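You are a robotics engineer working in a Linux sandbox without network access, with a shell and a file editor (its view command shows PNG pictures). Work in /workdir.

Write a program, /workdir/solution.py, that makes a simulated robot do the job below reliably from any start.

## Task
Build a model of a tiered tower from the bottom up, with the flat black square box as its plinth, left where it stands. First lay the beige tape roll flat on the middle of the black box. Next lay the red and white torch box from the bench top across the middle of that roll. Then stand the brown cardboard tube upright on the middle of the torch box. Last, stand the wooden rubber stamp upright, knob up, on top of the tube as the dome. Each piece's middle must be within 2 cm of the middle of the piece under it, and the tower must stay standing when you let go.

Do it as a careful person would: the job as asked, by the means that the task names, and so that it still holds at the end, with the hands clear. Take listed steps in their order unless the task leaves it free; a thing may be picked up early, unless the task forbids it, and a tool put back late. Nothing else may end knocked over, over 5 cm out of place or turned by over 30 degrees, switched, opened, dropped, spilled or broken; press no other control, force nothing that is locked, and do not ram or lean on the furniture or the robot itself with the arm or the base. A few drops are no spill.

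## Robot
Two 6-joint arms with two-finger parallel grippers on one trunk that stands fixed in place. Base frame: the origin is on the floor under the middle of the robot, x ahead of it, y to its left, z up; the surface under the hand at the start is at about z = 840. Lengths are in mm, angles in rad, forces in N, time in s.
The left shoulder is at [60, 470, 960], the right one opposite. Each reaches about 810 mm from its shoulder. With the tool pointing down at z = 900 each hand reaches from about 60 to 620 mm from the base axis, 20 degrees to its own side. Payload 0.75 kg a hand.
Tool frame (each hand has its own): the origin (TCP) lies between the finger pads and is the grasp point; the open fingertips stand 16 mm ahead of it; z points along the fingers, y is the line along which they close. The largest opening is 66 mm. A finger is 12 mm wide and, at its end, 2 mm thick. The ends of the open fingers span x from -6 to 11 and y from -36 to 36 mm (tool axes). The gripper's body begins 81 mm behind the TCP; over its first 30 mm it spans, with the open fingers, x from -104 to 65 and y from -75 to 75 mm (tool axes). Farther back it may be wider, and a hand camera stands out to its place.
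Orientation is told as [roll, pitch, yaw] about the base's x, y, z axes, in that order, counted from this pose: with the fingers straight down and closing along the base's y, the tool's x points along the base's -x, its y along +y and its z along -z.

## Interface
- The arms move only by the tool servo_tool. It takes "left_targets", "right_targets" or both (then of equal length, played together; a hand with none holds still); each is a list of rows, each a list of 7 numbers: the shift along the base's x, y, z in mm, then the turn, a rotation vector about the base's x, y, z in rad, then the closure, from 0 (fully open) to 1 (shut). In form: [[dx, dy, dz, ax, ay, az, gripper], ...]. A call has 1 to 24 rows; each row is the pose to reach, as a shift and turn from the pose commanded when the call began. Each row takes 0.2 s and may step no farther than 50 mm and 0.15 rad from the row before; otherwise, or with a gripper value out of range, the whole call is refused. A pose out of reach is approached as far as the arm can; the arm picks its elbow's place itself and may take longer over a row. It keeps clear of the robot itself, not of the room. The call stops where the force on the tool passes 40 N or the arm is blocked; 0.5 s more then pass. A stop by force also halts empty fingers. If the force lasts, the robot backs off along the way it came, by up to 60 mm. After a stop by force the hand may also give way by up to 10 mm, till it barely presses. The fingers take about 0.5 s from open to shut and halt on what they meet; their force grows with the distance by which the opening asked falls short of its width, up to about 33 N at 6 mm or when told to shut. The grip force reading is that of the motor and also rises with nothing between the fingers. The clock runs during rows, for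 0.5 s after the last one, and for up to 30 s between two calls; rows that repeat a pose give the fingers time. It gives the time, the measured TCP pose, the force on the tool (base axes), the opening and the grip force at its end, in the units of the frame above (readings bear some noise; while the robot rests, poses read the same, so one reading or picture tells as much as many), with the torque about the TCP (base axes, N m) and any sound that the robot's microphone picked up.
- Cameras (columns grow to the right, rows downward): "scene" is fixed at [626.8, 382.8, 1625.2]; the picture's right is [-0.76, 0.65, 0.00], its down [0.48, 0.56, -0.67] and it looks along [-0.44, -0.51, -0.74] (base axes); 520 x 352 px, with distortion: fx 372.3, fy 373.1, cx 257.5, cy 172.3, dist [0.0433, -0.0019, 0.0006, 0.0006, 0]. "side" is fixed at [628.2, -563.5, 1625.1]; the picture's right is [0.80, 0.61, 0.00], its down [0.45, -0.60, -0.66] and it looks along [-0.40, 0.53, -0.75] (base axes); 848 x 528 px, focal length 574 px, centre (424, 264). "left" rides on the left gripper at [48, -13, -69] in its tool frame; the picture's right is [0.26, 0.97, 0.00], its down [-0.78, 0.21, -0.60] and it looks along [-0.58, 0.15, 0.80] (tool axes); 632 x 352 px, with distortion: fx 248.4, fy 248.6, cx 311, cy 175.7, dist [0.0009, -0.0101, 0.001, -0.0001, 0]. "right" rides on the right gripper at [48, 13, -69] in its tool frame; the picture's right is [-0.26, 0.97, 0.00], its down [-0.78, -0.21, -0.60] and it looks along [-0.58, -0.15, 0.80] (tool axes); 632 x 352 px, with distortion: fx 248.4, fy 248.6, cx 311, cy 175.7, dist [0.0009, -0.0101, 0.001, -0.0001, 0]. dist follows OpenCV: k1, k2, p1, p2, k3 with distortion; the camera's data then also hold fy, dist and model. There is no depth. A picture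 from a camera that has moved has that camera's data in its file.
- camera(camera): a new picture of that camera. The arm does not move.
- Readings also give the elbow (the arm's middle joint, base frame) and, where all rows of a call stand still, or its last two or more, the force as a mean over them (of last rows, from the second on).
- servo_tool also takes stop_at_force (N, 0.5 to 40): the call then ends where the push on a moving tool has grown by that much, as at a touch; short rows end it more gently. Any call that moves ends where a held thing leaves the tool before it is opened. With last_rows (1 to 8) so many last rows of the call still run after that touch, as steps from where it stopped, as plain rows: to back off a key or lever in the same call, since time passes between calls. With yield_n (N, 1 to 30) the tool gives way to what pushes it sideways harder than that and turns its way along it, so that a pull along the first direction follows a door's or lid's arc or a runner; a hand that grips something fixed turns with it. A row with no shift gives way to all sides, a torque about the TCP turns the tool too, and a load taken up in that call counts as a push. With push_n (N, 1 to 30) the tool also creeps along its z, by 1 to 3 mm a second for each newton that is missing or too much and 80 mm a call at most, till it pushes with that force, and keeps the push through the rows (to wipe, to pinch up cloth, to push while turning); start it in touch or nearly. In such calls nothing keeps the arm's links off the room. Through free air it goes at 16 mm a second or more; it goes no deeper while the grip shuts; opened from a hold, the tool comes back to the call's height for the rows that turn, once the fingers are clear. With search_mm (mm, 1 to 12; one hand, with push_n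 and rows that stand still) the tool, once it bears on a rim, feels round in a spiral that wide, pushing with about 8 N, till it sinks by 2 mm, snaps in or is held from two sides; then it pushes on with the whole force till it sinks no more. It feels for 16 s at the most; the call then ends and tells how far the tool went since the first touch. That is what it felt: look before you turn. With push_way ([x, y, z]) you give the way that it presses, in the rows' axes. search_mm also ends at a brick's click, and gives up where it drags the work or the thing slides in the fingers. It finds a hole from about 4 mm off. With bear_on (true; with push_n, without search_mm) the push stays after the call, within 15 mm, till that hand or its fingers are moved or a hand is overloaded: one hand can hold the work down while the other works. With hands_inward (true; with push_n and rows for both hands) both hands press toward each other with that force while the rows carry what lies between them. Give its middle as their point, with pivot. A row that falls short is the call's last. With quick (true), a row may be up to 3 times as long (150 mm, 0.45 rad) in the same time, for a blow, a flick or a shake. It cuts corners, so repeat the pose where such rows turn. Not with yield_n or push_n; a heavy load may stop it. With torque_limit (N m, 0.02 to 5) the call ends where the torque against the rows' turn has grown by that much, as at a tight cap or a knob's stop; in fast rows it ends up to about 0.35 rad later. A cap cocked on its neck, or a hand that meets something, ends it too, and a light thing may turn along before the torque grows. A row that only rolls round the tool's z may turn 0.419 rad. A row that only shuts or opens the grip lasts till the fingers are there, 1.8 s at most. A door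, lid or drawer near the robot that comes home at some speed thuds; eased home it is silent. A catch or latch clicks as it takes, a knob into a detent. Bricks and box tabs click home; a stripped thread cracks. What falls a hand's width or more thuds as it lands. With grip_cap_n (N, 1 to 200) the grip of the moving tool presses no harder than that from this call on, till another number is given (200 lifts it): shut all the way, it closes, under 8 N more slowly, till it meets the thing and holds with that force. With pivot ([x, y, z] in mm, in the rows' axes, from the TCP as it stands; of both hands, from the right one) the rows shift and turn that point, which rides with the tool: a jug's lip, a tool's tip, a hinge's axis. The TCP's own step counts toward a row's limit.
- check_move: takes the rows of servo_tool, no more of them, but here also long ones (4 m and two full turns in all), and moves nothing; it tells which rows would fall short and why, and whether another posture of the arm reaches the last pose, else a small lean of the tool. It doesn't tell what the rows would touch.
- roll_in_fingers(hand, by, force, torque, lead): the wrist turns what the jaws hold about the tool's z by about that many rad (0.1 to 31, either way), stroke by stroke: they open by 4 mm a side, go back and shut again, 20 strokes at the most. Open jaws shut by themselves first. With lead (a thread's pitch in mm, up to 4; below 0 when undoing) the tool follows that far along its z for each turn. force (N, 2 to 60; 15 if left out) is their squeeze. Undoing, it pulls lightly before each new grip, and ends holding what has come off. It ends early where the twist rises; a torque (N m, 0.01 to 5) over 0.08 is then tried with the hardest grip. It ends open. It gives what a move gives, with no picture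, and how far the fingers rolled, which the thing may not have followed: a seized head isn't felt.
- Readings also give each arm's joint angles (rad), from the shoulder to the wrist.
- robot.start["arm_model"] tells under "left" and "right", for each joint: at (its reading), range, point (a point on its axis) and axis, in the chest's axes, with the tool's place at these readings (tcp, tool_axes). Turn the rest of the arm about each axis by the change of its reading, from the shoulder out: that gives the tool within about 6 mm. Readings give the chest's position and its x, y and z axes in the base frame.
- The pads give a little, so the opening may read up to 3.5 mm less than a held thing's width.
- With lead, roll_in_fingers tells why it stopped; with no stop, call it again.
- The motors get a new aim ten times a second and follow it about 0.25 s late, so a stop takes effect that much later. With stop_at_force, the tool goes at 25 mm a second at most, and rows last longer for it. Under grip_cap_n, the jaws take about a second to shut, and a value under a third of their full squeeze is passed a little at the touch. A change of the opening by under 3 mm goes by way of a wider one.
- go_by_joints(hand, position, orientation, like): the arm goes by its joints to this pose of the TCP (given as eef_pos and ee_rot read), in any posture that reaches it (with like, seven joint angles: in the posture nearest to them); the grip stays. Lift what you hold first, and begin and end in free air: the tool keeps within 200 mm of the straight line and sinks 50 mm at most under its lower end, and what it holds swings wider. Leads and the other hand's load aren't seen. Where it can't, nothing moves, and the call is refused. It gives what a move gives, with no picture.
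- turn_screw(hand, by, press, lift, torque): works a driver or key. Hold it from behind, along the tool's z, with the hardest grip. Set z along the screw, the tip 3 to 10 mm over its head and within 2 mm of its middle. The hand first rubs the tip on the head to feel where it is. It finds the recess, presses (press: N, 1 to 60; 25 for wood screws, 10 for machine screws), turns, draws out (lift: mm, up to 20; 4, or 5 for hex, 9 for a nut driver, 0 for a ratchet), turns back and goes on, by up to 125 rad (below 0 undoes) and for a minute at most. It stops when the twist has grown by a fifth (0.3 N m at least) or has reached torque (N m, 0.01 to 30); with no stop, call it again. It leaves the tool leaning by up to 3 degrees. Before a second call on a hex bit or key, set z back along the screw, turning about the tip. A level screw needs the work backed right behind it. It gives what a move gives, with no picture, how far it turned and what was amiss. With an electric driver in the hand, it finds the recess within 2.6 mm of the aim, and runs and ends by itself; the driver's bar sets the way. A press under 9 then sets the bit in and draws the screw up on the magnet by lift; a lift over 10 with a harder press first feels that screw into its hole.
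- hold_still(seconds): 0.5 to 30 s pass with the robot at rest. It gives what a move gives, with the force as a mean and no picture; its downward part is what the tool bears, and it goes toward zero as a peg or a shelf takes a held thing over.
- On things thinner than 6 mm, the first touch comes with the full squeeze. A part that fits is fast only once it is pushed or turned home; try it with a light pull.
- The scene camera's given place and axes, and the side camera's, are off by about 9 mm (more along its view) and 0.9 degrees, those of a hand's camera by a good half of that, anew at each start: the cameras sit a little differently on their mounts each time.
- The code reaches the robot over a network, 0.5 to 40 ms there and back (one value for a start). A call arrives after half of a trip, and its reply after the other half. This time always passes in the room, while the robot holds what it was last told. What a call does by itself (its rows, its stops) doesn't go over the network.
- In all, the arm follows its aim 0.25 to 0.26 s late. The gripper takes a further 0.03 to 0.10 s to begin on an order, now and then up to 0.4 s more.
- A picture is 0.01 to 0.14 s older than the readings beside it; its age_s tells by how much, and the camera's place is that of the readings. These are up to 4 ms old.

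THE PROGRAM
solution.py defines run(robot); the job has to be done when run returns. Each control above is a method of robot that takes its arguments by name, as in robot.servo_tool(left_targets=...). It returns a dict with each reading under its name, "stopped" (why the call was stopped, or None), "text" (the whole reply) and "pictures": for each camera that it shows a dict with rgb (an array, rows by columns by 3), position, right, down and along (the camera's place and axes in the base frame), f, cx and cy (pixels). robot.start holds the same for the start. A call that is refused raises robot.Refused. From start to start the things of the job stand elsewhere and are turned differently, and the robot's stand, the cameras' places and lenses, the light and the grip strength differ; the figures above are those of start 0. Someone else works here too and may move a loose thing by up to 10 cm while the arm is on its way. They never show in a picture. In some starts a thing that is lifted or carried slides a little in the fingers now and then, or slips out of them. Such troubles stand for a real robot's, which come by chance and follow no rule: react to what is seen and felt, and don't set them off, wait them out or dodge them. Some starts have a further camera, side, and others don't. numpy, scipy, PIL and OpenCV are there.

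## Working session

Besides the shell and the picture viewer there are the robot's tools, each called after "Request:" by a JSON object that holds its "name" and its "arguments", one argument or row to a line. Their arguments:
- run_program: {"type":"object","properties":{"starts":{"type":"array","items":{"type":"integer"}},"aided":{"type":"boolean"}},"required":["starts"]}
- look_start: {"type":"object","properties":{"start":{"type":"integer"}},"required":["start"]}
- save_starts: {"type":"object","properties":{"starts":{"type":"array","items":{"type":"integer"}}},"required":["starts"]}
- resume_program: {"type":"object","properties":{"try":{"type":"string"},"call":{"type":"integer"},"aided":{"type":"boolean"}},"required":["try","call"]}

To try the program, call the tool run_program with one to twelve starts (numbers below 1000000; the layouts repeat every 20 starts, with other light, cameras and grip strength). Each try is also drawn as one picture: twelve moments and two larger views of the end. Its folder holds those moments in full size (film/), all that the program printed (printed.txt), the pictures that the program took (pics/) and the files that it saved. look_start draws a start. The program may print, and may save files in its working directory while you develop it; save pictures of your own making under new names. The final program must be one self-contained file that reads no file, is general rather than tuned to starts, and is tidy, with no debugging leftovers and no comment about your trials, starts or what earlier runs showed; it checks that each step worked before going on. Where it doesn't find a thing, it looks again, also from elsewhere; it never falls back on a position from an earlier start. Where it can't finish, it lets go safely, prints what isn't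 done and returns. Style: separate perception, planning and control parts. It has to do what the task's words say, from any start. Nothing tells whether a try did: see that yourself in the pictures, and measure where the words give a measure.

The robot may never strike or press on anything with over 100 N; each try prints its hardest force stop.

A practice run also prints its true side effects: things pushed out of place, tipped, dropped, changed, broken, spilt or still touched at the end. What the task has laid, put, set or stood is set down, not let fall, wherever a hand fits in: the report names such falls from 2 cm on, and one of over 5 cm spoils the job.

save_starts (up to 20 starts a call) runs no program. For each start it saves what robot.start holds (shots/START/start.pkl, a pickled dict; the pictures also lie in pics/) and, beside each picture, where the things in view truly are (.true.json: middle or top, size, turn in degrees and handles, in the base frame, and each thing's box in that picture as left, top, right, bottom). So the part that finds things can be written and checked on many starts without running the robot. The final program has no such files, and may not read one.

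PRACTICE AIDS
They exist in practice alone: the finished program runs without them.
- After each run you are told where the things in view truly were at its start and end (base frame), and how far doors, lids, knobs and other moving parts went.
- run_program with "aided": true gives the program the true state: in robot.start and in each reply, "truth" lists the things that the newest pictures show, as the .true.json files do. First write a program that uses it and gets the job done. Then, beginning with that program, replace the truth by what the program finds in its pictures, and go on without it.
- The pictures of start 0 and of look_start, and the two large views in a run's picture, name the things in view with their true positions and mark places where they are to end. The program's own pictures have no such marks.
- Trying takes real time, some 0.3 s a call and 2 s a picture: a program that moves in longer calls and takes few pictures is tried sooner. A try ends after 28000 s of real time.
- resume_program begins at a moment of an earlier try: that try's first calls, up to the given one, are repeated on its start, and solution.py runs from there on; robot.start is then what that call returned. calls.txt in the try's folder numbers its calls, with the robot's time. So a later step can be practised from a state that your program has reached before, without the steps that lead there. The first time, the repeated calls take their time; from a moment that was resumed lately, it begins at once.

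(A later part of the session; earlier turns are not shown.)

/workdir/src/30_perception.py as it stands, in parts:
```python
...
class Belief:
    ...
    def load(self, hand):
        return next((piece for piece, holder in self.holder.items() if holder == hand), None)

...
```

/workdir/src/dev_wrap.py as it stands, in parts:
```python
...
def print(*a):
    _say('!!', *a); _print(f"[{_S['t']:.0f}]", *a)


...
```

```bash
cd /workdir && export OMP_NUM_THREADS=1 && (python dev_plan.py 2 12 14 16 18 > /tmp/p1.txt 2>&1 & python dev_plan.py 10 13 15 17 19 > /tmp/p2.txt 2>&1; wait); cat /tmp/p1.txt /tmp/p2.txt
```

```text
2 tape r left  at [43. 12. 32.] tilt 20 head  -46( -50) ->  -64( -52) [-0.   0.6  0.1] [ 0.1  1.1 -0.2] slack 254 59 room 18 16 view 4.8 30.2s
2 torch  right at [-0. -0. 25.] tilt 25 head   90(  31) ->   64(  52) [ 0.6  0.8 -1.7] [ 0.1  1.1 -0.3] slack 291 55 room 11 11 view 1.3 6.1s
2 cardbo left  at [-0.  0. 62.] tilt 40 head    1( -26) ->  -52( -52) [-0.8  0.5  1.2] [ 0.   0.9 -0. ] slack 179 75 room 48 38 view 1.8 4.6s
2 rubber right at [ 0. -0. 60.] tilt 50 head   -0(  20) ->   52(  52) [-1.4  0.4  1.7] [-0.   0.9 -0. ] slack 213 55 room 47 39 view 1.2 3.1s
12 tape r left  at [-23. -39.  32.] tilt 20 head  -54( -49) ->  -64( -52) [ 0.1  0.6 -0.2] [ 0.1  1.1 -0.2] slack 260 59 room 18 16 view 4.7 31.3s
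12 torch  right at [-0. -0. 25.] tilt 30 head  -90(  36) ->   40(  52) [-0.4  1.5  2.5] [-0.2  0.9  0.3] slack 106 73 room 8 10 view 1.1 21.5s
12 cardbo left  at [ 0.  0. 62.] tilt 50 head  -11( -39) ->  -52( -52) [-1.3  0.5  1.7] [ 0.   0.5 -0. ] slack 205 108 room 8 40 view 1.4 12.2s
12 rubber right at [ 0.  0. 60.] tilt 50 head   -0(  29) ->   52(  52) [-1.4  0.5  1.9] [ 0.   0.9 -0. ] slack 257 55 room 47 39 view 1.2 4.0s
14 tape r left  at [ 39. -22.  32.] tilt 15 head  -37( -35) ->  -49( -49) [ 0.   0.7 -0. ] [-0.   1.1  0.1] slack 232 69 room 19 17 view 3.9 36.0s
14 torch  right at [ 0. -0. 25.] tilt 35 head   90(  34) ->   43(  55) [ 0.9  0.8 -1.9] [-0.2  0.9  0.3] slack 268 51 room 9 11 view 1.3 5.3s
14 cardbo left  at [ 0. -0. 62.] tilt 45 head   -7( -29) ->  -49( -49) [-0.9  0.4  1.2] [ 0.   0.6 -0. ] slack 167 125 room 14 39 view 1.5 8.0s
14 rubber right at [ 0. -0. 60.] tilt 60 head   -0(  33) ->   55(  55) [-1.7  0.7  2.3] [ 0.   0.7 -0. ] slack 287 55 room 40 45 view 0.9 3.7s
16 tape r left  at [ 39. -23.  32.] tilt 30 head  -30( -43) ->  -74( -50) [-0.4  0.4  0.6] [ 0.3  0.9 -0.5] slack 226 51 room 18 15 view 3.6 17.7s
16 torch  right at [ 0. -0. 25.] tilt 30 head   90(  27) ->   35(  47) [ 0.7  0.9 -1.7] [-0.2  0.9  0.3] slack 193 62 room 11 10 view 1.4 6.3s
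16 cardbo left  at [ 0. -0. 62.] tilt 45 head   -4( -31) ->  -50( -50) [-1.   0.5  1.4] [ 0.   0.8 -0. ] slack 189 50 room 49 38 view 1.8 4.7s
16 rubber right at [ 0.  0. 60.] tilt 55 head   -0(  30) ->   47(  47) [-1.5  0.6  1.9] [ 0.   0.8 -0. ] slack 201 63 room 12 41 view 1.1 3.7s
18 tape r left  at [-39.  23.  32.] tilt 20 head  -35( -38) ->  -73( -49) [-0.   0.6  0.1] [ 0.1  1.1 -0.4] slack 247 59 room 18 16 view 4.8 24.1s
18 torch  right at [ 0. -0. 25.] tilt 30 head   90(  40) ->   51(  51) [ 0.7  0.7 -1.6] [ 0.  1. -0.] slack 236 51 room 11 10 view 1.1 4.3s
18 cardbo left  at [ 0. -0. 62.] tilt 45 head    2( -30) ->  -49( -49) [-0.9  0.6  1.4] [ 0.   0.7 -0. ] slack 139 86 room 20 38 view 1.7 4.9s
18 rubber right at [ 0.  0. 60.] tilt 55 head   -0(  25) ->   51(  51) [-1.6  0.5  2. ] [ 0.   0.8 -0. ] slack 208 51 room 47 41 view 1.1 2.4s
10 tape r left  at [-39.  22.  32.] tilt 20 head  -51( -44) ->  -64( -52) [ 0.1  0.5 -0.2] [ 0.1  1.1 -0.2] slack 280 59 room 18 16 view 4.8 29.1s
10 torch  right at [-0. -0. 25.] tilt 25 head   90(  30) ->   52(  52) [ 0.6  0.8 -1.7] [-0.  1. -0.] slack 290 57 room 11 11 view 1.3 5.5s
10 cardbo left  at [ 0.  0. 62.] tilt 50 head   -0( -32) ->  -52( -52) [-1.3  0.6  1.8] [-0.   0.5 -0. ] slack 200 108 room 27 39 view 1.5 6.7s
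10 rubber right at [ 0.  0. 60.] tilt 50 head   15(  38) ->   52(  52) [-1.4  0.4  1.8] [-0.   0.9 -0. ] slack 220 55 room 15 39 view 1.2 4.5s
13 tape r left  at [  0. -45.  32.] tilt 30 head  -55( -43) ->  -34( -58) [ 0.4  0.4 -0.6] [-0.2  1.   0.5] slack 261 37 room 18 15 view 1.8 23.2s
13 torch  right at [-0. -0. 25.] tilt 10 head   90(  18) ->   71(  47) [ 0.2  0.8 -1.5] [ 0.1  1.3 -0.5] slack 297 77 room 12 12 view 2.2 14.0s
13 cardbo left  at [-0. -0. 62.] tilt 50 head   -6( -42) ->  -58( -58) [-1.1  0.7  1.6] [ 0.   0.7 -0. ] slack 139 53 room 17 39 view 1.4 7.2s
13 rubber right at [ 0.  0. 60.] tilt 50 head   -0(  23) ->   47(  47) [-1.6  0.4  2. ] [-0.   0.8 -0. ] slack 292 118 room 27 39 view 1.2 4.8s
15 tape r left  at [-32.  32.  32.] tilt 20 head  -57( -50) ->  -64( -52) [ 0.1  0.6 -0.2] [ 0.1  1.1 -0.2] slack 250 59 room 18 16 view 4.7 28.6s
15 torch  right at [-0. -0. 25.] tilt 25 head   90(  36) ->   64(  52) [ 0.6  0.8 -1.5] [ 0.1  1.1 -0.3] slack 245 55 room 11 10 view 1.3 5.9s
15 cardbo left  at [ 0. -0. 62.] tilt 35 head  -47( -33) ->  -52( -52) [ 0.5  0.4 -0.7] [ 0.  1. -0.] slack 223 57 room 48 37 view 2.0 7.1s
15 rubber right at [ 0.  0. 60.] tilt 50 head   -0(  32) ->   52(  52) [-1.2  0.6  1.7] [-0.   0.9 -0. ] slack 188 55 room 18 39 view 1.2 3.9s
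17 tape r left  at [ 22. -39.  32.] tilt 25 head  -60( -56) ->  -78( -54) [ 0.1  0.5 -0.2] [ 0.2  1.  -0.5] slack 252 46 room 18 15 view 4.0 23.1s
17 torch  right at [ 0. -0. 25.] tilt 20 head   90(  39) ->   13(  49) [ 0.4  0.8 -1.4] [-0.2  1.2  0.8] slack 259 56 room 11 10 view 1.7 9.2s
17 cardbo left  at [-0. -0. 62.] tilt 45 head   -0( -40) ->  -54( -54) [-1.   0.7  1.6] [ 0.   0.8 -0. ] slack 173 60 room 21 38 view 1.7 6.7s
17 rubber right at [ 0.  0. 60.] tilt 50 head   -0(  18) ->   49(  49) [-1.8  0.4  2.1] [-0.   0.8 -0. ] slack 318 80 room 47 39 view 1.2 3.9s
19 tape r left  at [-12. -43.  32.] tilt 25 head  -32( -29) ->  -37( -49) [ 0.1  0.5 -0.1] [-0.1  1.   0.2] slack 229 61 room 18 15 view 1.6 20.8s
19 torch  right at [ 0. -0. 25.] tilt 30 head   90(  37) ->   38(  50) [ 0.7  0.8 -1.6] [-0.1  1.   0.3] slack 227 48 room 11 11 view 1.4 4.5s
19 cardbo left  at [ 0. -0. 62.] tilt 40 head  -16( -25) ->  -49( -49) [-0.4  0.4  0.5] [ 0.   0.9 -0. ] slack 167 60 room 48 37 view 1.9 4.7s
19 rubber right at [ 0.  0. 60.] tilt 55 head   -0(  23) ->   50(  50) [-1.5  0.4  1.8] [-0.   0.8 -0. ] slack 174 51 room 47 41 view 1.1 2.1s
```

View /workdir/start0/pics/000_side.png

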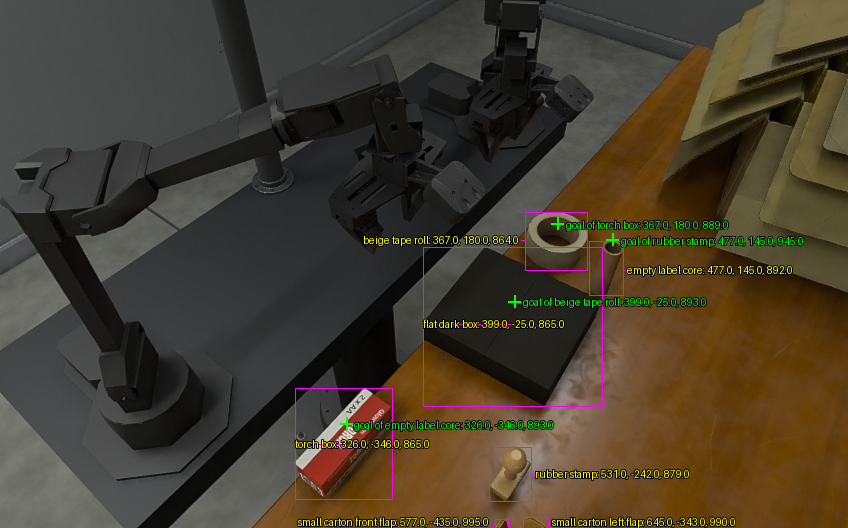

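Request:
{"name": "run_program", "arguments": {
  "starts": [102,104,105,110,112,113,114,115,116,117,118,119],
  "aided": true
}}

```text
start 102: the program ran to its end; ended at 391 s after 208 calls; force stops 0; side effects: none; picture: runs/009_start102/film.png
truly, at the start (base frame, mm): beige tape roll middle [353.0, 195.0, 864.0], turned -151.0 degrees; flat dark box middle [430.0, 0.0, 865.0], turned -90.0 degrees; torch box middle [349.0, -300.0, 865.0], turned -90.0 degrees; empty label core middle [533.0, 241.0, 892.0], turned -119.0 degrees; rubber stamp middle [554.0, -288.0, 879.0], turned -90.0 degrees; small carton front flap middle [577.0, -385.0, 995.0], turned to 104.0 degrees (shut 0.0, open 110.0); small carton left flap middle [645.0, -293.0, 990.0], turned to 108.0 degrees (shut 0.0, open 110.0)
truly, at the end (base frame, mm): beige tape roll middle [429.0, 1.0, 914.0], turned -144.0 degrees; flat dark box middle [430.0, 0.0, 865.0], turned -90.0 degrees; torch box middle [430.0, 2.0, 963.0], turned -140.0 degrees; empty label core middle [428.0, 1.0, 1040.0], turned -172.0 degrees; rubber stamp middle [427.0, -2.0, 1131.0], turned -38.0 degrees; small carton front flap middle [581.0, -381.0, 995.0], turned to 104.0 degrees (shut 0.0, open 110.0); small carton left flap middle [652.0, -291.0, 990.0], turned to 108.0 degrees (shut 0.0, open 110.0); small carton right flap middle [645.0, -470.0, 991.0], turned to 98.0 degrees (shut 0.0, open 110.0); small carton back flap middle [716.0, -386.0, 995.0], turned to 102.0 degrees (shut 0.0, open 110.0); small carton middle [649.0, -383.0, 902.0], turned -92.0 degrees
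truly, parts that move: small carton front flap turns from 0 (shut) to 110 (open) degrees: 104 at the start, 104 to 104 on the way, 104 at the end; small carton left flap turns from 0 (shut) to 110 (open) degrees: 108 at the start, 108 to 108 on the way, 108 at the end; huge carton right flap turns from 0 (shut) to 150 (open) degrees: 241 at the start, 241 to 241 on the way, 241 at the end; wide carton right flap turns from 0 (shut) to 150 (open) degrees: 226.2 at the start, 226.2 to 226.2 on the way, 226.2 at the end; small carton right flap turns from 0 (shut) to 110 (open) degrees: 98 at the start, 98 to 98 on the way, 98 at the end; small carton back flap turns from 0 (shut) to 110 (open) degrees: 102 at the start, 102 to 102 on the way, 102 at the end; ochre carton right flap turns from 0 (shut) to 150 (open) degrees: 217.2 at the start, 217.2 to 217.2 on the way, 217.2 at the end; large carton right flap turns from 0 (shut) to 150 (open) degrees: 214.3 at the start, 214.3 to 214.3 on the way, 214.3 at the end
[50] Taking stock: the tape roll has moved.
[391] Done: the tower stands.

start 104: the program ran to its end; ended at 306 s after 185 calls; force stops 0; side effects: none; picture: runs/009_start104/film.png
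truly, at the start (base frame, mm): beige tape roll middle [393.0, 246.0, 864.0], turned 175.0 degrees; flat dark box middle [464.0, 51.0, 865.0], turned 77.0 degrees; torch box middle [395.0, -226.0, 865.0], turned -90.0 degrees; empty label core middle [530.0, 231.0, 892.0], turned -59.0 degrees; rubber stamp middle [586.0, -130.0, 879.0], turned -90.0 degrees; small carton front flap middle [627.0, -335.0, 995.0], turned to 104.0 degrees (shut 0.0, open 110.0)
truly, at the end (base frame, mm): beige tape roll middle [465.0, 52.0, 914.0], turned 145.0 degrees; flat dark box middle [464.0, 51.0, 865.0], turned 77.0 degrees; torch box middle [462.0, 53.0, 963.0], turned -116.0 degrees; empty label core middle [460.0, 55.0, 1040.0], turned -84.0 degrees; rubber stamp middle [459.0, 54.0, 1131.0], turned -53.0 degrees; small carton front flap middle [627.0, -335.0, 995.0], turned to 104.0 degrees (shut 0.0, open 110.0); small carton right flap middle [695.0, -422.0, 991.0], turned to 98.0 degrees (shut 0.0, open 110.0); small carton left flap middle [695.0, -243.0, 990.0], turned to 108.0 degrees (shut 0.0, open 110.0)
truly, parts that move: small carton front flap turns from 0 (shut) to 110 (open) degrees: 104 at the start, 104 to 104 on the way, 104 at the end; small carton left flap turns from 0 (shut) to 110 (open) degrees: 108 at the start, 108 to 108 on the way, 108 at the end; small carton right flap turns from 0 (shut) to 110 (open) degrees: 98 at the start, 98 to 98 on the way, 98 at the end; small carton back flap turns from 0 (shut) to 110 (open) degrees: 102 at the start, 102 to 102 on the way, 102 at the end; huge carton right flap turns from 0 (shut) to 150 (open) degrees: 241 at the start, 241 to 241 on the way, 241 at the end
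[306] Done: the tower stands.

start 105: the program ran to its end; ended at 309 s after 182 calls; force stops 0; side effects: none; picture: runs/009_start105/film.png
truly, at the start (base frame, mm): beige tape roll middle [354.0, 234.0, 864.0], turned 10.0 degrees; flat dark box middle [429.0, -10.0, 865.0], turned 178.0 degrees; torch box middle [342.0, -266.0, 865.0], turned -90.0 degrees; empty label core middle [516.0, 213.0, 892.0], turned -3.0 degrees; rubber stamp middle [537.0, -235.0, 879.0], turned -90.0 degrees; small carton front flap middle [577.0, -385.0, 995.0], turned to 104.0 degrees (shut 0.0, open 110.0); small carton left flap middle [645.0, -293.0, 990.0], turned to 108.0 degrees (shut 0.0, open 110.0)
truly, at the end (base frame, mm): beige tape roll middle [430.0, -11.0, 914.0], turned -21.0 degrees; flat dark box middle [429.0, -10.0, 865.0], turned 178.0 degrees; torch box middle [428.0, -10.0, 963.0], turned -93.0 degrees; empty label core middle [427.0, -9.0, 1040.0], turned -55.0 degrees; rubber stamp middle [423.0, -9.0, 1131.0], turned -38.0 degrees; small carton front flap middle [577.0, -385.0, 995.0], turned to 104.0 degrees (shut 0.0, open 110.0); small carton left flap middle [645.0, -293.0, 990.0], turned to 108.0 degrees (shut 0.0, open 110.0); small carton right flap middle [645.0, -472.0, 991.0], turned to 98.0 degrees (shut 0.0, open 110.0); small carton back flap middle [712.0, -385.0, 995.0], turned to 102.0 degrees (shut 0.0, open 110.0); small carton middle [645.0, -385.0, 902.0], turned -90.0 degrees; wide carton front flap middle [494.0, 738.0, 1048.0], turned to 221.2 degrees (shut 0.0, open 150.0); ochre carton front flap middle [517.0, 746.0, 1104.0], turned to 218.2 degrees (shut 0.0, open 150.0)
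truly, parts that move: small carton front flap turns from 0 (shut) to 110 (open) degrees: 104 at the start, 104 to 104 on the way, 104 at the end; small carton left flap turns from 0 (shut) to 110 (open) degrees: 108 at the start, 108 to 108 on the way, 108 at the end; small carton right flap turns from 0 (shut) to 110 (open) degrees: 98 at the start, 98 to 98 on the way, 98 at the end; small carton back flap turns from 0 (shut) to 110 (open) degrees: 102 at the start, 102 to 102 on the way, 102 at the end; huge carton right flap turns from 0 (shut) to 150 (open) degrees: 241 at the start, 241 to 241 on the way, 241 at the end; wide carton right flap turns from 0 (shut) to 150 (open) degrees: 226.2 at the start, 226.2 to 226.2 on the way, 226.2 at the end; ochre carton right flap turns from 0 (shut) to 150 (open) degrees: 217.2 at the start, 217.2 to 217.2 on the way, 217.2 at the end; ctrl key slides from 0 (shut) to 3 (open) mm: -0 at the start, -0 to -0 on the way, -0 at the end
[309] Done: the tower stands.

start 110: the program ran to its end; ended at 371 s after 195 calls; force stops 0; side effects: none; picture: runs/009_start110/film.png
truly, at the start (base frame, mm): beige tape roll middle [363.0, 236.0, 864.0], turned 69.0 degrees; flat dark box middle [430.0, 0.0, 865.0], turned -90.0 degrees; torch box middle [351.0, -304.0, 865.0], turned -90.0 degrees; empty label core middle [504.0, 197.0, 892.0], turned -75.0 degrees; rubber stamp middle [464.0, -151.0, 879.0], turned -90.0 degrees; small carton front flap middle [577.0, -385.0, 995.0], turned to 104.0 degrees (shut 0.0, open 110.0); small carton left flap middle [645.0, -293.0, 990.0], turned to 108.0 degrees (shut 0.0, open 110.0)
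truly, at the end (base frame, mm): beige tape roll middle [431.0, 1.0, 914.0], turned 114.0 degrees; flat dark box middle [430.0, 0.0, 865.0], turned -90.0 degrees; torch box middle [428.0, 2.0, 963.0], turned -104.0 degrees; empty label core middle [429.0, 3.0, 1040.0], turned -123.0 degrees; rubber stamp middle [430.0, 1.0, 1131.0], turned -51.0 degrees; small carton front flap middle [577.0, -385.0, 995.0], turned to 104.0 degrees (shut 0.0, open 110.0); small carton left flap middle [645.0, -293.0, 990.0], turned to 108.0 degrees (shut 0.0, open 110.0); small carton right flap middle [645.0, -472.0, 991.0], turned to 98.0 degrees (shut 0.0, open 110.0); small carton back flap middle [712.0, -385.0, 995.0], turned to 102.0 degrees (shut 0.0, open 110.0); small carton middle [645.0, -385.0, 902.0], turned -90.0 degrees; wide carton front flap middle [494.0, 738.0, 1048.0], turned to 221.2 degrees (shut 0.0, open 150.0)
truly, parts that move: small carton front flap turns from 0 (shut) to 110 (open) degrees: 104 at the start, 104 to 104 on the way, 104 at the end; small carton left flap turns from 0 (shut) to 110 (open) degrees: 108 at the start, 108 to 108 on the way, 108 at the end; small carton right flap turns from 0 (shut) to 110 (open) degrees: 98 at the start, 98 to 98 on the way, 98 at the end; small carton back flap turns from 0 (shut) to 110 (open) degrees: 102 at the start, 102 to 102 on the way, 102 at the end; huge carton right flap turns from 0 (shut) to 150 (open) degrees: 241 at the start, 241 to 241 on the way, 241 at the end; wide carton right flap turns from 0 (shut) to 150 (open) degrees: 226.2 at the start, 226.2 to 226.2 on the way, 226.2 at the end; ochre carton right flap turns from 0 (shut) to 150 (open) degrees: 217.2 at the start, 217.2 to 217.2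 on the way, 217.2 at the end; wide carton front flap turns from 0 (shut) to 150 (open) degrees: 221.2 at the start, 221.2 to 221.2 on the way, 221.2 at the end
[46] Taking stock: the tape roll has moved.
[371] Done: the tower stands.

start 112: the program ran to its end; ended at 368 s after 199 calls; force stops 0; side effects: none; picture: runs/009_start112/film.png
truly, at the start (base frame, mm): beige tape roll middle [358.0, 199.0, 864.0], turned -24.0 degrees; flat dark box middle [430.0, 0.0, 865.0], turned -90.0 degrees; torch box middle [406.0, -217.0, 865.0], turned -90.0 degrees; empty label core middle [467.0, 142.0, 892.0], turned 78.0 degrees; rubber stamp middle [468.0, -243.0, 879.0], turned -90.0 degrees; small carton front flap middle [577.0, -385.0, 995.0], turned to 104.0 degrees (shut 0.0, open 110.0); small carton left flap middle [645.0, -293.0, 990.0], turned to 108.0 degrees (shut 0.0, open 110.0)
truly, at the end (base frame, mm): beige tape roll middle [433.0, 0.0, 914.0], turned -38.0 degrees; flat dark box middle [430.0, 0.0, 865.0], turned -90.0 degrees; torch box middle [433.0, -2.0, 963.0], turned 27.0 degrees; empty label core middle [433.0, -2.0, 1040.0], turned 35.0 degrees; rubber stamp middle [433.0, -2.0, 1131.0], turned -40.0 degrees; small carton front flap middle [577.0, -385.0, 995.0], turned to 104.0 degrees (shut 0.0, open 110.0); small carton left flap middle [645.0, -293.0, 990.0], turned to 108.0 degrees (shut 0.0, open 110.0); small carton right flap middle [645.0, -472.0, 991.0], turned to 98.0 degrees (shut 0.0, open 110.0); small carton back flap middle [712.0, -385.0, 995.0], turned to 102.0 degrees (shut 0.0, open 110.0); small carton middle [645.0, -385.0, 902.0], turned -90.0 degrees
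truly, parts that move: small carton front flap turns from 0 (shut) to 110 (open) degrees: 104 at the start, 104 to 104 on the way, 104 at the end; small carton left flap turns from 0 (shut) to 110 (open) degrees: 108 at the start, 108 to 108 on the way, 108 at the end; small carton right flap turns from 0 (shut) to 110 (open) degrees: 98 at the start, 98 to 98 on the way, 98 at the end; small carton back flap turns from 0 (shut) to 110 (open) degrees: 102 at the start, 102 to 102 on the way, 102 at the end
[368] Done: the tower stands.

start 113: the program ran to its end; ended at 382 s after 200 calls; force stops 0; side effects: none; picture: runs/009_start113/film.png
truly, at the start (base frame, mm): beige tape roll middle [339.0, 154.0, 864.0], turned 125.0 degrees; flat dark box middle [410.0, -89.0, 865.0], turned 3.0 degrees; torch box middle [344.0, -379.0, 865.0], turned -90.0 degrees; empty label core middle [486.0, 83.0, 892.0], turned 113.0 degrees; rubber stamp middle [467.0, -300.0, 879.0], turned -90.0 degrees; small carton front flap middle [527.0, -435.0, 995.0], turned to 104.0 degrees (shut 0.0, open 110.0); small carton left flap middle [595.0, -343.0, 990.0], turned to 108.0 degrees (shut 0.0, open 110.0); small carton right flap middle [595.0, -522.0, 991.0], turned to 98.0 degrees (shut 0.0, open 110.0); small carton back flap middle [662.0, -435.0, 995.0], turned to 102.0 degrees (shut 0.0, open 110.0); small carton middle [595.0, -435.0, 902.0], turned -90.0 degrees
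truly, at the end (base frame, mm): beige tape roll middle [417.0, -111.0, 914.0], turned 85.0 degrees; flat dark box middle [415.0, -110.0, 865.0], turned 5.0 degrees; torch box middle [418.0, -111.0, 963.0], turned -147.0 degrees; empty label core middle [417.0, -112.0, 1040.0], turned 62.0 degrees; rubber stamp middle [415.0, -112.0, 1131.0], turned -46.0 degrees; small carton front flap middle [527.0, -435.0, 995.0], turned to 104.0 degrees (shut 0.0, open 110.0); small carton left flap middle [595.0, -343.0, 990.0], turned to 108.0 degrees (shut 0.0, open 110.0); small carton right flap middle [595.0, -522.0, 991.0], turned to 98.0 degrees (shut 0.0, open 110.0); large carton front flap middle [495.0, 690.0, 1143.0], turned to 213.3 degrees (shut 0.0, open 150.0); ochre carton front flap middle [467.0, 696.0, 1104.0], turned to 218.2 degrees (shut 0.0, open 150.0); wide carton front flap middle [444.0, 688.0, 1048.0], turned to 221.2 degrees (shut 0.0, open 150.0); small carton back flap middle [662.0, -435.0, 995.0], turned to 102.0 degrees (shut 0.0, open 110.0); tall carton front flap middle [525.0, 689.0, 1183.0], turned to 211.3 degrees (shut 0.0, open 150.0); small carton middle [595.0, -435.0, 902.0], turned -90.0 degrees; huge carton front flap middle [431.0, 702.0, 981.0], turned to 236.0 degrees (shut 0.0, open 150.0)
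truly, parts that move: small carton front flap turns from 0 (shut) to 110 (open) degrees: 104 at the start, 104 to 104 on the way, 104 at the end; small carton left flap turns from 0 (shut) to 110 (open) degrees: 108 at the start, 108 to 108 on the way, 108 at the end; small carton right flap turns from 0 (shut) to 110 (open) degrees: 98 at the start, 98 to 98 on the way, 98 at the end; small carton back flap turns from 0 (shut) to 110 (open) degrees: 102 at the start, 102 to 102 on the way, 102 at the end; huge carton right flap turns from 0 (shut) to 150 (open) degrees: 241 at the start, 241 to 241 on the way, 241 at the end; large carton front flap turns from 0 (shut) to 150 (open) degrees: 213.3 at the start, 213.3 to 213.3 on the way, 213.3 at the end; ochre carton front flap turns from 0 (shut) to 150 (open) degrees: 218.2 at the start, 218.2 to 218.2 on the way, 218.2 at the end; wide carton front flap turns from 0 (shut) to 150 (open) degrees: 221.2 at the start, 221.2 to 221.2 on the way, 221.2 at the end
[46] Taking stock: the tape roll is not seen where it should be.
[382] Done: the tower stands.

start 114: the program ran to its end; ended at 324 s after 184 calls; force stops 0; side effects: none; picture: runs/009_start114/film.png
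truly, at the start (base frame, mm): beige tape roll middle [420.0, 272.0, 864.0], turned -97.0 degrees; flat dark box middle [430.0, 50.0, 865.0], turned -90.0 degrees; torch box middle [374.0, -255.0, 865.0], turned -90.0 degrees; empty label core middle [548.0, 201.0, 892.0], turned -52.0 degrees; rubber stamp middle [436.0, -227.0, 879.0], turned -90.0 degrees; small carton front flap middle [577.0, -335.0, 995.0], turned to 104.0 degrees (shut 0.0, open 110.0); small carton left flap middle [645.0, -243.0, 990.0], turned to 108.0 degrees (shut 0.0, open 110.0)
truly, at the end (base frame, mm): beige tape roll middle [430.0, 49.0, 914.0], turned -113.0 degrees; flat dark box middle [430.0, 50.0, 865.0], turned -90.0 degrees; torch box middle [429.0, 48.0, 963.0], turned -126.0 degrees; empty label core middle [430.0, 49.0, 1040.0], turned -94.0 degrees; rubber stamp middle [428.0, 49.0, 1131.0], turned -35.0 degrees; small carton front flap middle [577.0, -335.0, 995.0], turned to 104.0 degrees (shut 0.0, open 110.0); small carton right flap middle [645.0, -422.0, 991.0], turned to 98.0 degrees (shut 0.0, open 110.0); small carton left flap middle [645.0, -243.0, 990.0], turned to 108.0 degrees (shut 0.0, open 110.0); small carton back flap middle [712.0, -335.0, 995.0], turned to 102.0 degrees (shut 0.0, open 110.0); small carton middle [645.0, -335.0, 902.0], turned -90.0 degrees
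truly, parts that move: small carton front flap turns from 0 (shut) to 110 (open) degrees: 104 at the start, 104 to 104 on the way, 104 at the end; small carton left flap turns from 0 (shut) to 110 (open) degrees: 108 at the start, 108 to 108 on the way, 108 at the end; huge carton right flap turns from 0 (shut) to 150 (open) degrees: 241 at the start, 241 to 241 on the way, 241 at the end; wide carton right flap turns from 0 (shut) to 150 (open) degrees: 226.2 at the start, 226.2 to 226.2 on the way, 226.2 at the end; ochre carton right flap turns from 0 (shut) to 150 (open) degrees: 217.2 at the start, 217.2 to 217.2 on the way, 217.2 at the end; small carton right flap turns from 0 (shut) to 110 (open) degrees: 98 at the start, 98 to 98 on the way, 98 at the end; small carton back flap turns from 0 (shut) to 110 (open) degrees: 102 at the start, 102 to 102 on the way, 102 at the end
[323] Done: the tower stands.

start 115: the program ran to its end; ended at 305 s after 185 calls; force stops 0; side effects: none; picture: runs/009_start115/film.png
truly, at the start (base frame, mm): beige tape roll middle [358.0, 183.0, 864.0], turned 78.0 degrees; flat dark box middle [430.0, 0.0, 865.0], turned -90.0 degrees; torch box middle [376.0, -239.0, 865.0], turned -90.0 degrees; empty label core middle [459.0, 211.0, 892.0], turned -137.0 degrees; rubber stamp middle [511.0, -186.0, 879.0], turned -90.0 degrees; small carton front flap middle [577.0, -385.0, 995.0], turned to 104.0 degrees (shut 0.0, open 110.0); small carton left flap middle [645.0, -293.0, 990.0], turned to 108.0 degrees (shut 0.0, open 110.0)
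truly, at the end (base frame, mm): beige tape roll middle [430.0, 0.0, 914.0], turned 65.0 degrees; flat dark box middle [430.0, 0.0, 865.0], turned -90.0 degrees; torch box middle [429.0, 0.0, 963.0], turned -128.0 degrees; empty label core middle [426.0, 0.0, 1040.0], turned -174.0 degrees; rubber stamp middle [423.0, 0.0, 1131.0], turned -38.0 degrees; small carton front flap middle [577.0, -385.0, 995.0], turned to 104.0 degrees (shut 0.0, open 110.0); small carton left flap middle [645.0, -293.0, 990.0], turned to 108.0 degrees (shut 0.0, open 110.0); small carton right flap middle [645.0, -472.0, 991.0], turned to 98.0 degrees (shut 0.0, open 110.0); small carton back flap middle [712.0, -385.0, 995.0], turned to 102.0 degrees (shut 0.0, open 110.0); small carton middle [645.0, -385.0, 902.0], turned -90.0 degrees; wide carton front flap middle [494.0, 738.0, 1048.0], turned to 221.2 degrees (shut 0.0, open 150.0)
truly, parts that move: small carton front flap turns from 0 (shut) to 110 (open) degrees: 104 at the start, 104 to 104 on the way, 104 at the end; small carton left flap turns from 0 (shut) to 110 (open) degrees: 108 at the start, 108 to 108 on the way, 108 at the end; small carton right flap turns from 0 (shut) to 110 (open) degrees: 98 at the start, 98 to 98 on the way, 98 at the end; small carton back flap turns from 0 (shut) to 110 (open) degrees: 102 at the start, 102 to 102 on the way, 102 at the end; huge carton right flap turns from 0 (shut) to 150 (open) degrees: 241 at the start, 241 to 241 on the way, 241 at the end; wide carton front flap turns from 0 (shut) to 150 (open) degrees: 221.2 at the start, 221.2 to 221.2 on the way, 221.2 at the end
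[305] Done: the tower stands.

start 116: the program ran to its end; ended at 315 s after 188 calls; force stops 0; side effects: none; picture: runs/009_start116/film.png
truly, at the start (base frame, mm): beige tape roll middle [420.0, 190.0, 864.0], turned -90.0 degrees; flat dark box middle [475.0, -24.0, 865.0], turned 106.0 degrees; torch box middle [453.0, -274.0, 865.0], turned -90.0 degrees; empty label core middle [515.0, 200.0, 892.0], turned -34.0 degrees; rubber stamp middle [526.0, -206.0, 879.0], turned -90.0 degrees; small carton front flap middle [627.0, -385.0, 995.0], turned to 104.0 degrees (shut 0.0, open 110.0); small carton left flap middle [695.0, -293.0, 990.0], turned to 108.0 degrees (shut 0.0, open 110.0)
truly, at the end (base frame, mm): beige tape roll middle [477.0, -24.0, 914.0], turned -109.0 degrees; flat dark box middle [475.0, -24.0, 865.0], turned 106.0 degrees; torch box middle [476.0, -23.0, 963.0], turned -134.0 degrees; empty label core middle [478.0, -21.0, 1040.0], turned -78.0 degrees; rubber stamp middle [476.0, -24.0, 1131.0], turned -43.0 degrees; small carton front flap middle [627.0, -385.0, 995.0], turned to 104.0 degrees (shut 0.0, open 110.0); small carton left flap middle [695.0, -293.0, 990.0], turned to 108.0 degrees (shut 0.0, open 110.0); small carton right flap middle [695.0, -472.0, 991.0], turned to 98.0 degrees (shut 0.0, open 110.0)
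truly, parts that move: small carton front flap turns from 0 (shut) to 110 (open) degrees: 104 at the start, 104 to 104 on the way, 104 at the end; small carton left flap turns from 0 (shut) to 110 (open) degrees: 108 at the start, 108 to 108 on the way, 108 at the end; small carton right flap turns from 0 (shut) to 110 (open) degrees: 98 at the start, 98 to 98 on the way, 98 at the end; small carton back flap turns from 0 (shut) to 110 (open) degrees: 102 at the start, 102 to 102 on the way, 102 at the end; huge carton right flap turns from 0 (shut) to 150 (open) degrees: 241 at the start, 241 to 241 on the way, 241 at the end
[315] Done: the tower stands.

start 117: the program ran to its end; ended at 357 s after 185 calls; force stops 0; side effects: none; picture: runs/009_start117/film.png
truly, at the start (base frame, mm): beige tape roll middle [338.0, 143.0, 864.0], turned -90.0 degrees; flat dark box middle [433.0, -43.0, 865.0], turned 85.0 degrees; torch box middle [349.0, -237.0, 865.0], turned -90.0 degrees; empty label core middle [457.0, 132.0, 892.0], turned -90.0 degrees; rubber stamp middle [460.0, -341.0, 879.0], turned -90.0 degrees
truly, at the end (base frame, mm): beige tape roll middle [435.0, -42.0, 914.0], turned -120.0 degrees; flat dark box middle [433.0, -43.0, 865.0], turned 85.0 degrees; torch box middle [437.0, -44.0, 963.0], turned -168.0 degrees; empty label core middle [438.0, -42.0, 1040.0], turned -135.0 degrees; rubber stamp middle [436.0, -42.0, 1131.0], turned -42.0 degrees; small carton front flap middle [577.0, -435.0, 995.0], turned to 104.0 degrees (shut 0.0, open 110.0); small carton left flap middle [645.0, -343.0, 990.0], turned to 108.0 degrees (shut 0.0, open 110.0); wide carton front flap middle [494.0, 688.0, 1048.0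], turned to 221.2 degrees (shut 0.0, open 150.0); ochre carton front flap middle [517.0, 696.0, 1104.0], turned to 218.2 degrees (shut 0.0, open 150.0); large carton front flap middle [545.0, 690.0, 1143.0], turned to 213.3 degrees (shut 0.0, open 150.0); small carton right flap middle [645.0, -522.0, 991.0], turned to 98.0 degrees (shut 0.0, open 110.0); tall carton front flap middle [575.0, 689.0, 1183.0], turned to 211.3 degrees (shut 0.0, open 150.0); huge carton front flap middle [481.0, 702.0, 981.0], turned to 236.0 degrees (shut 0.0, open 150.0); small carton back flap middle [712.0, -435.0, 995.0], turned to 102.0 degrees (shut 0.0, open 110.0)
truly, parts that move: small carton front flap turns from 0 (shut) to 110 (open) degrees: 104 at the start, 104 to 104 on the way, 104 at the end; small carton left flap turns from 0 (shut) to 110 (open) degrees: 108 at the start, 108 to 108 on the way, 108 at the end; small carton right flap turns from 0 (shut) to 110 (open) degrees: 98 at the start, 98 to 98 on the way, 98 at the end; small carton back flap turns from 0 (shut) to 110 (open) degrees: 102 at the start, 102 to 102 on the way, 102 at the end; wide carton front flap turns from 0 (shut) to 150 (open) degrees: 221.2 at the start, 221.2 to 221.2 on the way, 221.2 at the end; ochre carton front flap turns from 0 (shut) to 150 (open) degrees: 218.2 at the start, 218.2 to 218.2 on the way, 218.2 at the end; large carton front flap turns from 0 (shut) to 150 (open) degrees: 213.3 at the start, 213.3 to 213.3 on the way, 213.3 at the end; tall carton front flap turns from 0 (shut) to 150 (open) degrees: 211.3 at the start, 211.3 to 211.3 on the way, 211.3 at the end
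[357] Done: the tower stands.

start 118: the program ran to its end; ended at 362 s after 211 calls; force stops 0; side effects: none; picture: runs/009_start118/film.png
truly, at the start (base frame, mm): beige tape roll middle [408.0, 253.0, 864.0], turned 85.0 degrees; flat dark box middle [455.0, 13.0, 865.0], turned 87.0 degrees; torch box middle [378.0, -202.0, 865.0], turned -90.0 degrees; empty label core middle [554.0, 182.0, 892.0], turned -178.0 degrees; rubber stamp middle [548.0, -247.0, 879.0], turned -90.0 degrees
truly, at the end (base frame, mm): beige tape roll middle [456.0, 12.0, 914.0], turned 79.0 degrees; flat dark box middle [455.0, 13.0, 865.0], turned 87.0 degrees; torch box middle [455.0, 11.0, 963.0], turned -130.0 degrees; empty label core middle [455.0, 12.0, 1040.0], turned 133.0 degrees; rubber stamp middle [454.0, 12.0, 1131.0], turned -39.0 degrees; small carton front flap middle [627.0, -385.0, 995.0], turned to 104.0 degrees (shut 0.0, open 110.0); small carton left flap middle [695.0, -293.0, 990.0], turned to 108.0 degrees (shut 0.0, open 110.0); small carton right flap middle [695.0, -472.0, 991.0], turned to 98.0 degrees (shut 0.0, open 110.0)
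truly, parts that move: small carton front flap turns from 0 (shut) to 110 (open) degrees: 104 at the start, 104 to 104 on the way, 104 at the end; small carton left flap turns from 0 (shut) to 110 (open) degrees: 108 at the start, 108 to 108 on the way, 108 at the end; small carton right flap turns from 0 (shut) to 110 (open) degrees: 98 at the start, 98 to 98 on the way, 98 at the end; small carton back flap turns from 0 (shut) to 110 (open) degrees: 102 at the start, 102 to 102 on the way, 102 at the end; huge carton right flap turns from 0 (shut) to 150 (open) degrees: 241 at the start, 241 to 241 on the way, 241 at the end; wide carton right flap turns from 0 (shut) to 150 (open) degrees: 226.2 at the start, 226.2 to 226.2 on the way, 226.2 at the end
[132] Taking stock: the torch box has slid in the fingers.
[362] Done: the tower stands.

start 119: the program ran to its end; ended at 309 s after 182 calls; force stops 0; side effects: none; picture: runs/009_start119/film.png
truly, at the start (base frame, mm): beige tape roll middle [427.0, 215.0, 864.0], turned 163.0 degrees; flat dark box middle [463.0, 6.0, 865.0], turned 176.0 degrees; torch box middle [397.0, -218.0, 865.0], turned -90.0 degrees; empty label core middle [562.0, 236.0, 892.0], turned -106.0 degrees; rubber stamp middle [587.0, -244.0, 879.0], turned -90.0 degrees
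truly, at the end (base frame, mm): beige tape roll middle [464.0, 6.0, 914.0], turned 147.0 degrees; flat dark box middle [463.0, 6.0, 865.0], turned 176.0 degrees; torch box middle [462.0, 5.0, 963.0], turned -131.0 degrees; empty label core middle [460.0, 5.0, 1040.0], turned -153.0 degrees; rubber stamp middle [459.0, 5.0, 1131.0], turned -40.0 degrees; small carton front flap middle [627.0, -385.0, 995.0], turned to 104.0 degrees (shut 0.0, open 110.0); small carton left flap middle [695.0, -293.0, 990.0], turned to 108.0 degrees (shut 0.0, open 110.0); small carton right flap middle [695.0, -472.0, 991.0], turned to 98.0 degrees (shut 0.0, open 110.0)
truly, parts that move: small carton front flap turns from 0 (shut) to 110 (open) degrees: 104 at the start, 104 to 104 on the way, 104 at the end; small carton left flap turns from 0 (shut) to 110 (open) degrees: 108 at the start, 108 to 108 on the way, 108 at the end; small carton right flap turns from 0 (shut) to 110 (open) degrees: 98 at the start, 98 to 98 on the way, 98 at the end; small carton back flap turns from 0 (shut) to 110 (open) degrees: 102 at the start, 102 to 102 on the way, 102 at the end; huge carton right flap turns from 0 (shut) to 150 (open) degrees: 241 at the start, 241 to 241 on the way, 241 at the end; wide carton right flap turns from 0 (shut) to 150 (open) degrees: 226.2 at the start, 226.2 to 226.2 on the way, 226.2 at the end; ochre carton right flap turns from 0 (shut) to 150 (open) degrees: 217.2 at the start, 217.2 to 217.2 on the way, 217.2 at the end
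[309] Done: the tower stands.
```

```bash
cd /workdir; cat > dev_moved.py <<'E'
import pickle,sys,numpy as np
log=pickle.load(open(f'runs/{sys.argv[1]}/log.pkl','rb'))
last={};t=0
for i,(n,kw,r) in enumerate(log):
    t=r.get('t',t)
    for th in r.get('truth') or []:
        c=np.array(th['centre']);k=th['name']
        if k in last and np.linalg.norm(c-last[k][0])>1.5 and (len(sys.argv)<3 or any(a in k for a in sys.argv[2:])): print(i,n,t,k,last[k],'->',c,th.get('yaw'),th.get('tilt'))
        if k not in last or np.linalg.norm(c-last[k][0])>1.5: last[k]=(c,i)
        else: last[k]=(last[k][0],i)
E
python dev_moved.py 009_start113 dark 'tape' core| head -20; python dev_moved.py 009_start102 carton tape | head -20; grep -n -m60 '' runs/009_start113/log.txt | cut -c1-220
```

```text
7 servo_tool 43.9 beige tape roll (array([339., 154., 864.]), 6) -> [337.  90. 864.] 125.0 0
41 servo_tool 124.3 beige tape roll (array([337.,  90., 864.]), 40) -> [336.  90. 892.] 125.0 1
44 servo_tool 141.8 beige tape roll (array([336.,  90., 892.]), 43) -> [412. -84. 967.] 85.0 2
44 servo_tool 141.8 flat dark box (array([410., -89., 865.]), 43) -> [ 415. -110.  865.] 5.0 0
48 servo_tool 146.7 beige tape roll (array([412., -84., 967.]), 47) -> [ 415. -112.  930.] 85.0 0
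52 servo_tool 150.1 beige tape roll (array([ 415., -112.,  930.]), 51) -> [ 417. -111.  914.] 85.0 1
124 servo_tool 280.2 empty label core (array([486.,  83., 892.]), 123) -> [488.  81. 928.] 114.0 0
127 servo_tool 288.4 empty label core (array([488.,  81., 928.]), 126) -> [ 386.  -59. 1152.] 61.0 2
128 servo_tool 290.1 empty label core (array([ 386.,  -59., 1152.]), 127) -> [ 416. -107. 1078.] 61.0 1
132 servo_tool 294.5 empty label core (array([ 416., -107., 1078.]), 131) -> [ 418. -114. 1054.] 61.0 1
136 servo_tool 298.5 empty label core (array([ 418., -114., 1054.]), 135) -> [ 416. -112. 1040.] 61.0 1
12 servo_tool 48.7 beige tape roll (array([353., 195., 864.]), 11) -> [408. 238. 864.] -155.0 0
39 servo_tool 118.0 beige tape roll (array([408., 238., 864.]), 38) -> [408. 239. 899.] -157.0 0
42 servo_tool 122.9 beige tape roll (array([408., 239., 899.]), 41) -> [408. 239. 950.] -157.0 0
43 servo_tool 125.8 beige tape roll (array([408., 239., 950.]), 42) -> [429.  -1. 942.] -146.0 2
47 servo_tool 131.4 beige tape roll (array([429.,  -1., 942.]), 46) -> [432.  -4. 929.] -146.0 0
51 servo_tool 136.6 beige tape roll (array([432.,  -4., 929.]), 50) -> [430.  -2. 918.] -144.0 5
55 servo_tool 144.3 beige tape roll (array([430.,  -2., 918.]), 54) -> [429.   1. 915.] -144.0 1
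179 servo_tool 351.8 small carton left flap (array([ 645., -293.,  990.]), 177) -> [ 652. -291.  990.] None None
183 servo_tool 359.1 small carton front flap (array([ 577., -385.,  995.]), 177) -> [ 581. -381.  995.] None None
197 servo_tool 382.7 small carton right flap (array([ 645., -472.,  991.]), 177) -> [ 645. -470.  991.] None None
197 servo_tool 382.7 small carton back flap (array([ 712., -385.,  995.]), 177) -> [ 716. -386.  995.] None None
197 servo_tool 382.7 small carton (array([ 645., -385.,  902.]), 177) -> [ 649. -383.  902.] -92.0 0
1:[   0.0 #0] 001_scene ok:  
2:[   0.0 #0] FIND black box ['scene'] {'scene'} [423.1 -94.1 840. ] lean 0
3:[   0.0 #0] FIND tape roll ['scene'] {'scene'} [354.7 145.2 840. ] lean 0
4:[   0.0 #0] FIND torch box ['scene'] {'scene'} [ 355.3 -388.7  840. ] lean 0
5:[   0.0 #0] FIND cardboard tube ['scene'] {'scene'} [502.7  74.5 840. ] lean 0
6:[   0.0 #0] FIND rubber stamp ['scene'] {'scene'} [ 480.5 -308.5  840. ] lean 0
7:[   0.0 #0] 002_side ok:blac,tape,torc,card MISSED:rubb 
8:[   0.0 #0] FIND rubber stamp ['side'] set()  
9:[   0.0 #0] 003_left ok:blac,tape,card  
10:[   0.0 #0] 004_right ok:blac,torc,rubb  
11:[   0.0 #0] PLAN tape roll left tilt 30 head -49 -> -34 flip False [ 0.7  0.2  2.1  0.2  0.4 -0.3] [ 1.   0.8  0.9 -0.2  1.   0.5] cpu 23.4
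12:[   0.0 #0] == take tape roll
13:[  32.9 #1]   move right by [-171.9   73.8  -93.2] err [-1.7 -1.5  5.5] 0.6deg dq [ 639. -569.  913. -174. -798. -131.] eq [  4. -18.  -4.  -1.  12.  -1.] F [6.6, 9.0, 4.2] op 65.9
14:[  33.9 #3] 005_right ok:blac,tape,torc,card,rubb  
15:[  39.0 #4]   move left by [ -36.5  138.8 -101.9] err [-0.8  1.8  6.4] 1.2deg dq [-127. -488.  995.   22. -490. -922.] eq [-13. -12.  -9.  19.  19.  -8.] F [8.7, -12.5, 3.9] op 66.0
16:[  40.0 #6] 006_left ok:blac,tape,card,rubb  
17:[  43.9 #7]   move left by [102.8   1.6 -64.7] err [-2.2  1.4 -7.3] 1.5deg dq [-243.    5.  310.  117. -825. -336.] eq [ -0.  15.   4.   2.   7. -11.] F [0.0, -1.9, 7.2] op 66.0
18:[  44.8 #8]   fingers left [46] -> 46.0 0.1
19:[  45.8 #10] 007_left ok:blac,card MISSED:tape tape[ 2.  64.9  0.6]
20:[  45.8 #10] FIND tape roll ['left'] set()  
21:[  45.8 #10] !! Taking stock: the tape roll is not seen where it should be.
22:[  45.8 #10] == make_safe 
23:[  52.1 #12]   move left by [-25.5  27.4  70.6] err [-0.1  1.4  4.8] 0.9deg dq [ -25. -223.  -37.  -26.  261.   20.] eq [ -1. -16.   2.  -4.  -2.   5.] F [0.5, -2.0, -9.4] op 46.0
24:[  53.6 #13]   move left by [ 0.1 -1.9 40.4] err [-0.5 -0.2  0.2] 0.2deg dq [   1.  -13. -131.  -10.  160.   19.] eq [-1. -2.  2.  4. -1. -2.] F [2.0, -0.8, -9.8] op 46.0
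25:[  54.6 #14]   fingers left [66.] -> 65.9 0.0
26:[  54.6 #14]   fingers right [66.] -> 65.9 0.1
27:[  54.6 #14] == inspect tape roll
28:[  56.7 #15]   move left by [-72.5 -30.1 -47.6] err [ 2.2 -0.4 -5. ] 1.2deg dq [ 276.  238. -142. -108.  392.  316.] eq [-1. 22. -6. -5.  4.  2.] F [-6.9, 11.8, -5.4] op 65.9
29:[  57.7 #19] 008_left ok:blac,tape,card  
30:[  57.7 #19] 009_scene ok:blac,tape,torc,card,rubb  
31:[  57.7 #19] 010_side ok:blac,tape,torc,card MISSED:rubb rubb[-0.2 -1.3  0.3]
32:[  57.7 #19] PLAN tape roll right tilt 20 head 88 -> 47 flip False [ 1.1  0.8  1.   0.1  1.  -0.5] [ 0.9  0.4  1.5 -0.1  0.9  0.1] cpu 31.5
33:[  57.7 #19] == take tape roll
34:[  90.6 #20]   move left by [-113.  -220.1   95.2] err [ 2.1 -3.4 -7.3] 1.7deg dq [ 589.  444. -886. -257.  266.  902.] eq [  5.  26. -13. -22.   7.  -6.] F [0.4, 22.4, -12.6] op 65.9
35:[  91.6 #22] 011_left ok:blac,tape,rubb  
36:[ 101.0 #23]   move right by [ 120.  -100.4  160.5] err [ 4.8  3.2 -8.3] 1.2deg dq [-632.  291. -824.  144.  763. -316.] eq [ 3. 22.  6. -1. -8. -2.] F [-9.9, -3.3, -11.1] op 65.9
37:[ 104.3 #24]   move right by [  16.2  291.5 -181.4] err [-4.  -4.6 -6.8] 1.9deg dq [ 456.  762. -389.  153. -244. -994.] eq [-7. -5. 31. 19. -2.  1.] F [-11.2, -15.4, -4.1] op 65.9
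38:[ 105.3 #26] 012_right ok:blac,tape,card  
39:[ 108.5 #27]   move right by [-53.9 117.1 -30.7] err [ 2.   0.8 -3.4] 1.0deg dq [ 209.  132.  -92.  -22. -288.  538.] eq [  3.  10.  -8. -19.  -1.   7.] F [-7.6, -19.2, -1.6] op 65.9
40:[ 109.5 #28]   fingers right [46] -> 45.9 0.1
41:[ 110.5 #30] 013_right ok:tape,card  
42:[ 112.7 #31]   move right by [ -2.8   7.7 -22.9] err [-1.8 -0.7  0.7] 0.3deg dq [  2.  39.  10.  26. -46.  -8.] eq [ 3. -9. 13. -3. -8. -1.] F [1.2, 2.6, 5.9] op 45.9
43:[ 113.7 #33] 014_right ok:tape,card  
44:[ 116.0 #34]   move right by [  2.   10.1 -25.8] err [-1.2 -0.1 -1.8] 0.4deg dq [  4.  64. -29.   4. -33.   2.] eq [ 3.  2.  2. -3. -1. -2.] F [-8.6, -19.7, -0.1] op 45.9
45:[ 117.0 #36] 015_right ok:tape  
46:[ 119.1 #37]   move right by [  1.1   7.7 -19. ] err [ 0.8 -0.5  0.6] 0.5deg dq [  3.  48. -24.   3. -27.   4.] eq [-2.  0. -3.  2.  5.  6.] F [-8.5, -20.4, 0.5] op 45.9
47:[ 120.1 #39] 016_right ok:tape  
48:[ 122.7 #40]   fingers right [20 13  0] -> 16.4 20.6
49:[ 124.3 #41]   move right by [ 0.2 -0.2 35. ] err [-0.8 -1.1 -6.9] 0.9deg dq [  0. -28. -66.  -8.  93.  17.] eq [-1. 11. -1.  4.  5. -3.] F [1.2, 2.6, -10.8] op 16.4
50:[ 125.4 #43] 017_right ok:tape  tape[-0.  -0.   0.3] lean 1.4/1 inhand[ 15.8 -44.6  33.1]
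51:[ 125.4 #43] == stand tape roll
52:[ 141.8 #44]   move right by [  88.  -151.    64.8] err [1.5 4.4 8. ] 1.4deg dq [-208. -419.  501. -200. -136.  554.] eq [ 13.   6. -34. -32.  23.  22.] F [11.8, 17.2, -0.3] op 16.4
53:[ 142.8 #47] 018_left ok:blac,tape,rubb  tape[-2.1 -0.3  0.9] lean 2.4/2 inhand[ 15.  -44.5  33.8]
54:[ 142.8 #47] 019_right ok:blac,tape  tape[-1.8 -0.4  1.1] lean 2.1/2 inhand[ 15.6 -44.5  33.4]
55:[ 146.7 #48]   move right by [  4.9 -24.5 -39.3] err [-1.4 -1.6  3.4] 0.5deg dq [ -55.   -8.  141.   55. -114.  -69.] eq [ -1. -11.   6.   4.   4.   5.] F [1.2, 3.5, 4.2] op 16.4
56:[ 147.7 #51] 020_left ok:blac,tape,rubb  tape[-1.9 -0.1  1.3] lean 0.3/0 inhand[ 15.4 -44.5  33.2]
57:[ 147.7 #51] 021_right ok:blac,tape  tape[-1.7 -0.2  1. ] lean 0.1/0 inhand[ 15.5 -44.5  33.3]
58:[ 150.1 #52]   move right by [  1.6   2.4 -18.5] err [-0.7 -1.   3.5] 0.5deg dq [  0.  29.  19.  -1. -49.   1.] eq [ -1. -10.   4.   3.   1. -11.] F [1.0, 3.0, 7.0] op 16.4
59:[ 151.2 #55] 022_left ok:blac,tape,rubb  tape[-2.5  0.2  2. ] lean 0.7/0 inhand[ 15.3 -44.5  33.2]
60:[ 151.2 #55] 023_right ok:blac,tape  tape[-1.8  0.1  1.6] lean 0.2/0 inhand[ 15.4 -44.7  33.1]
```

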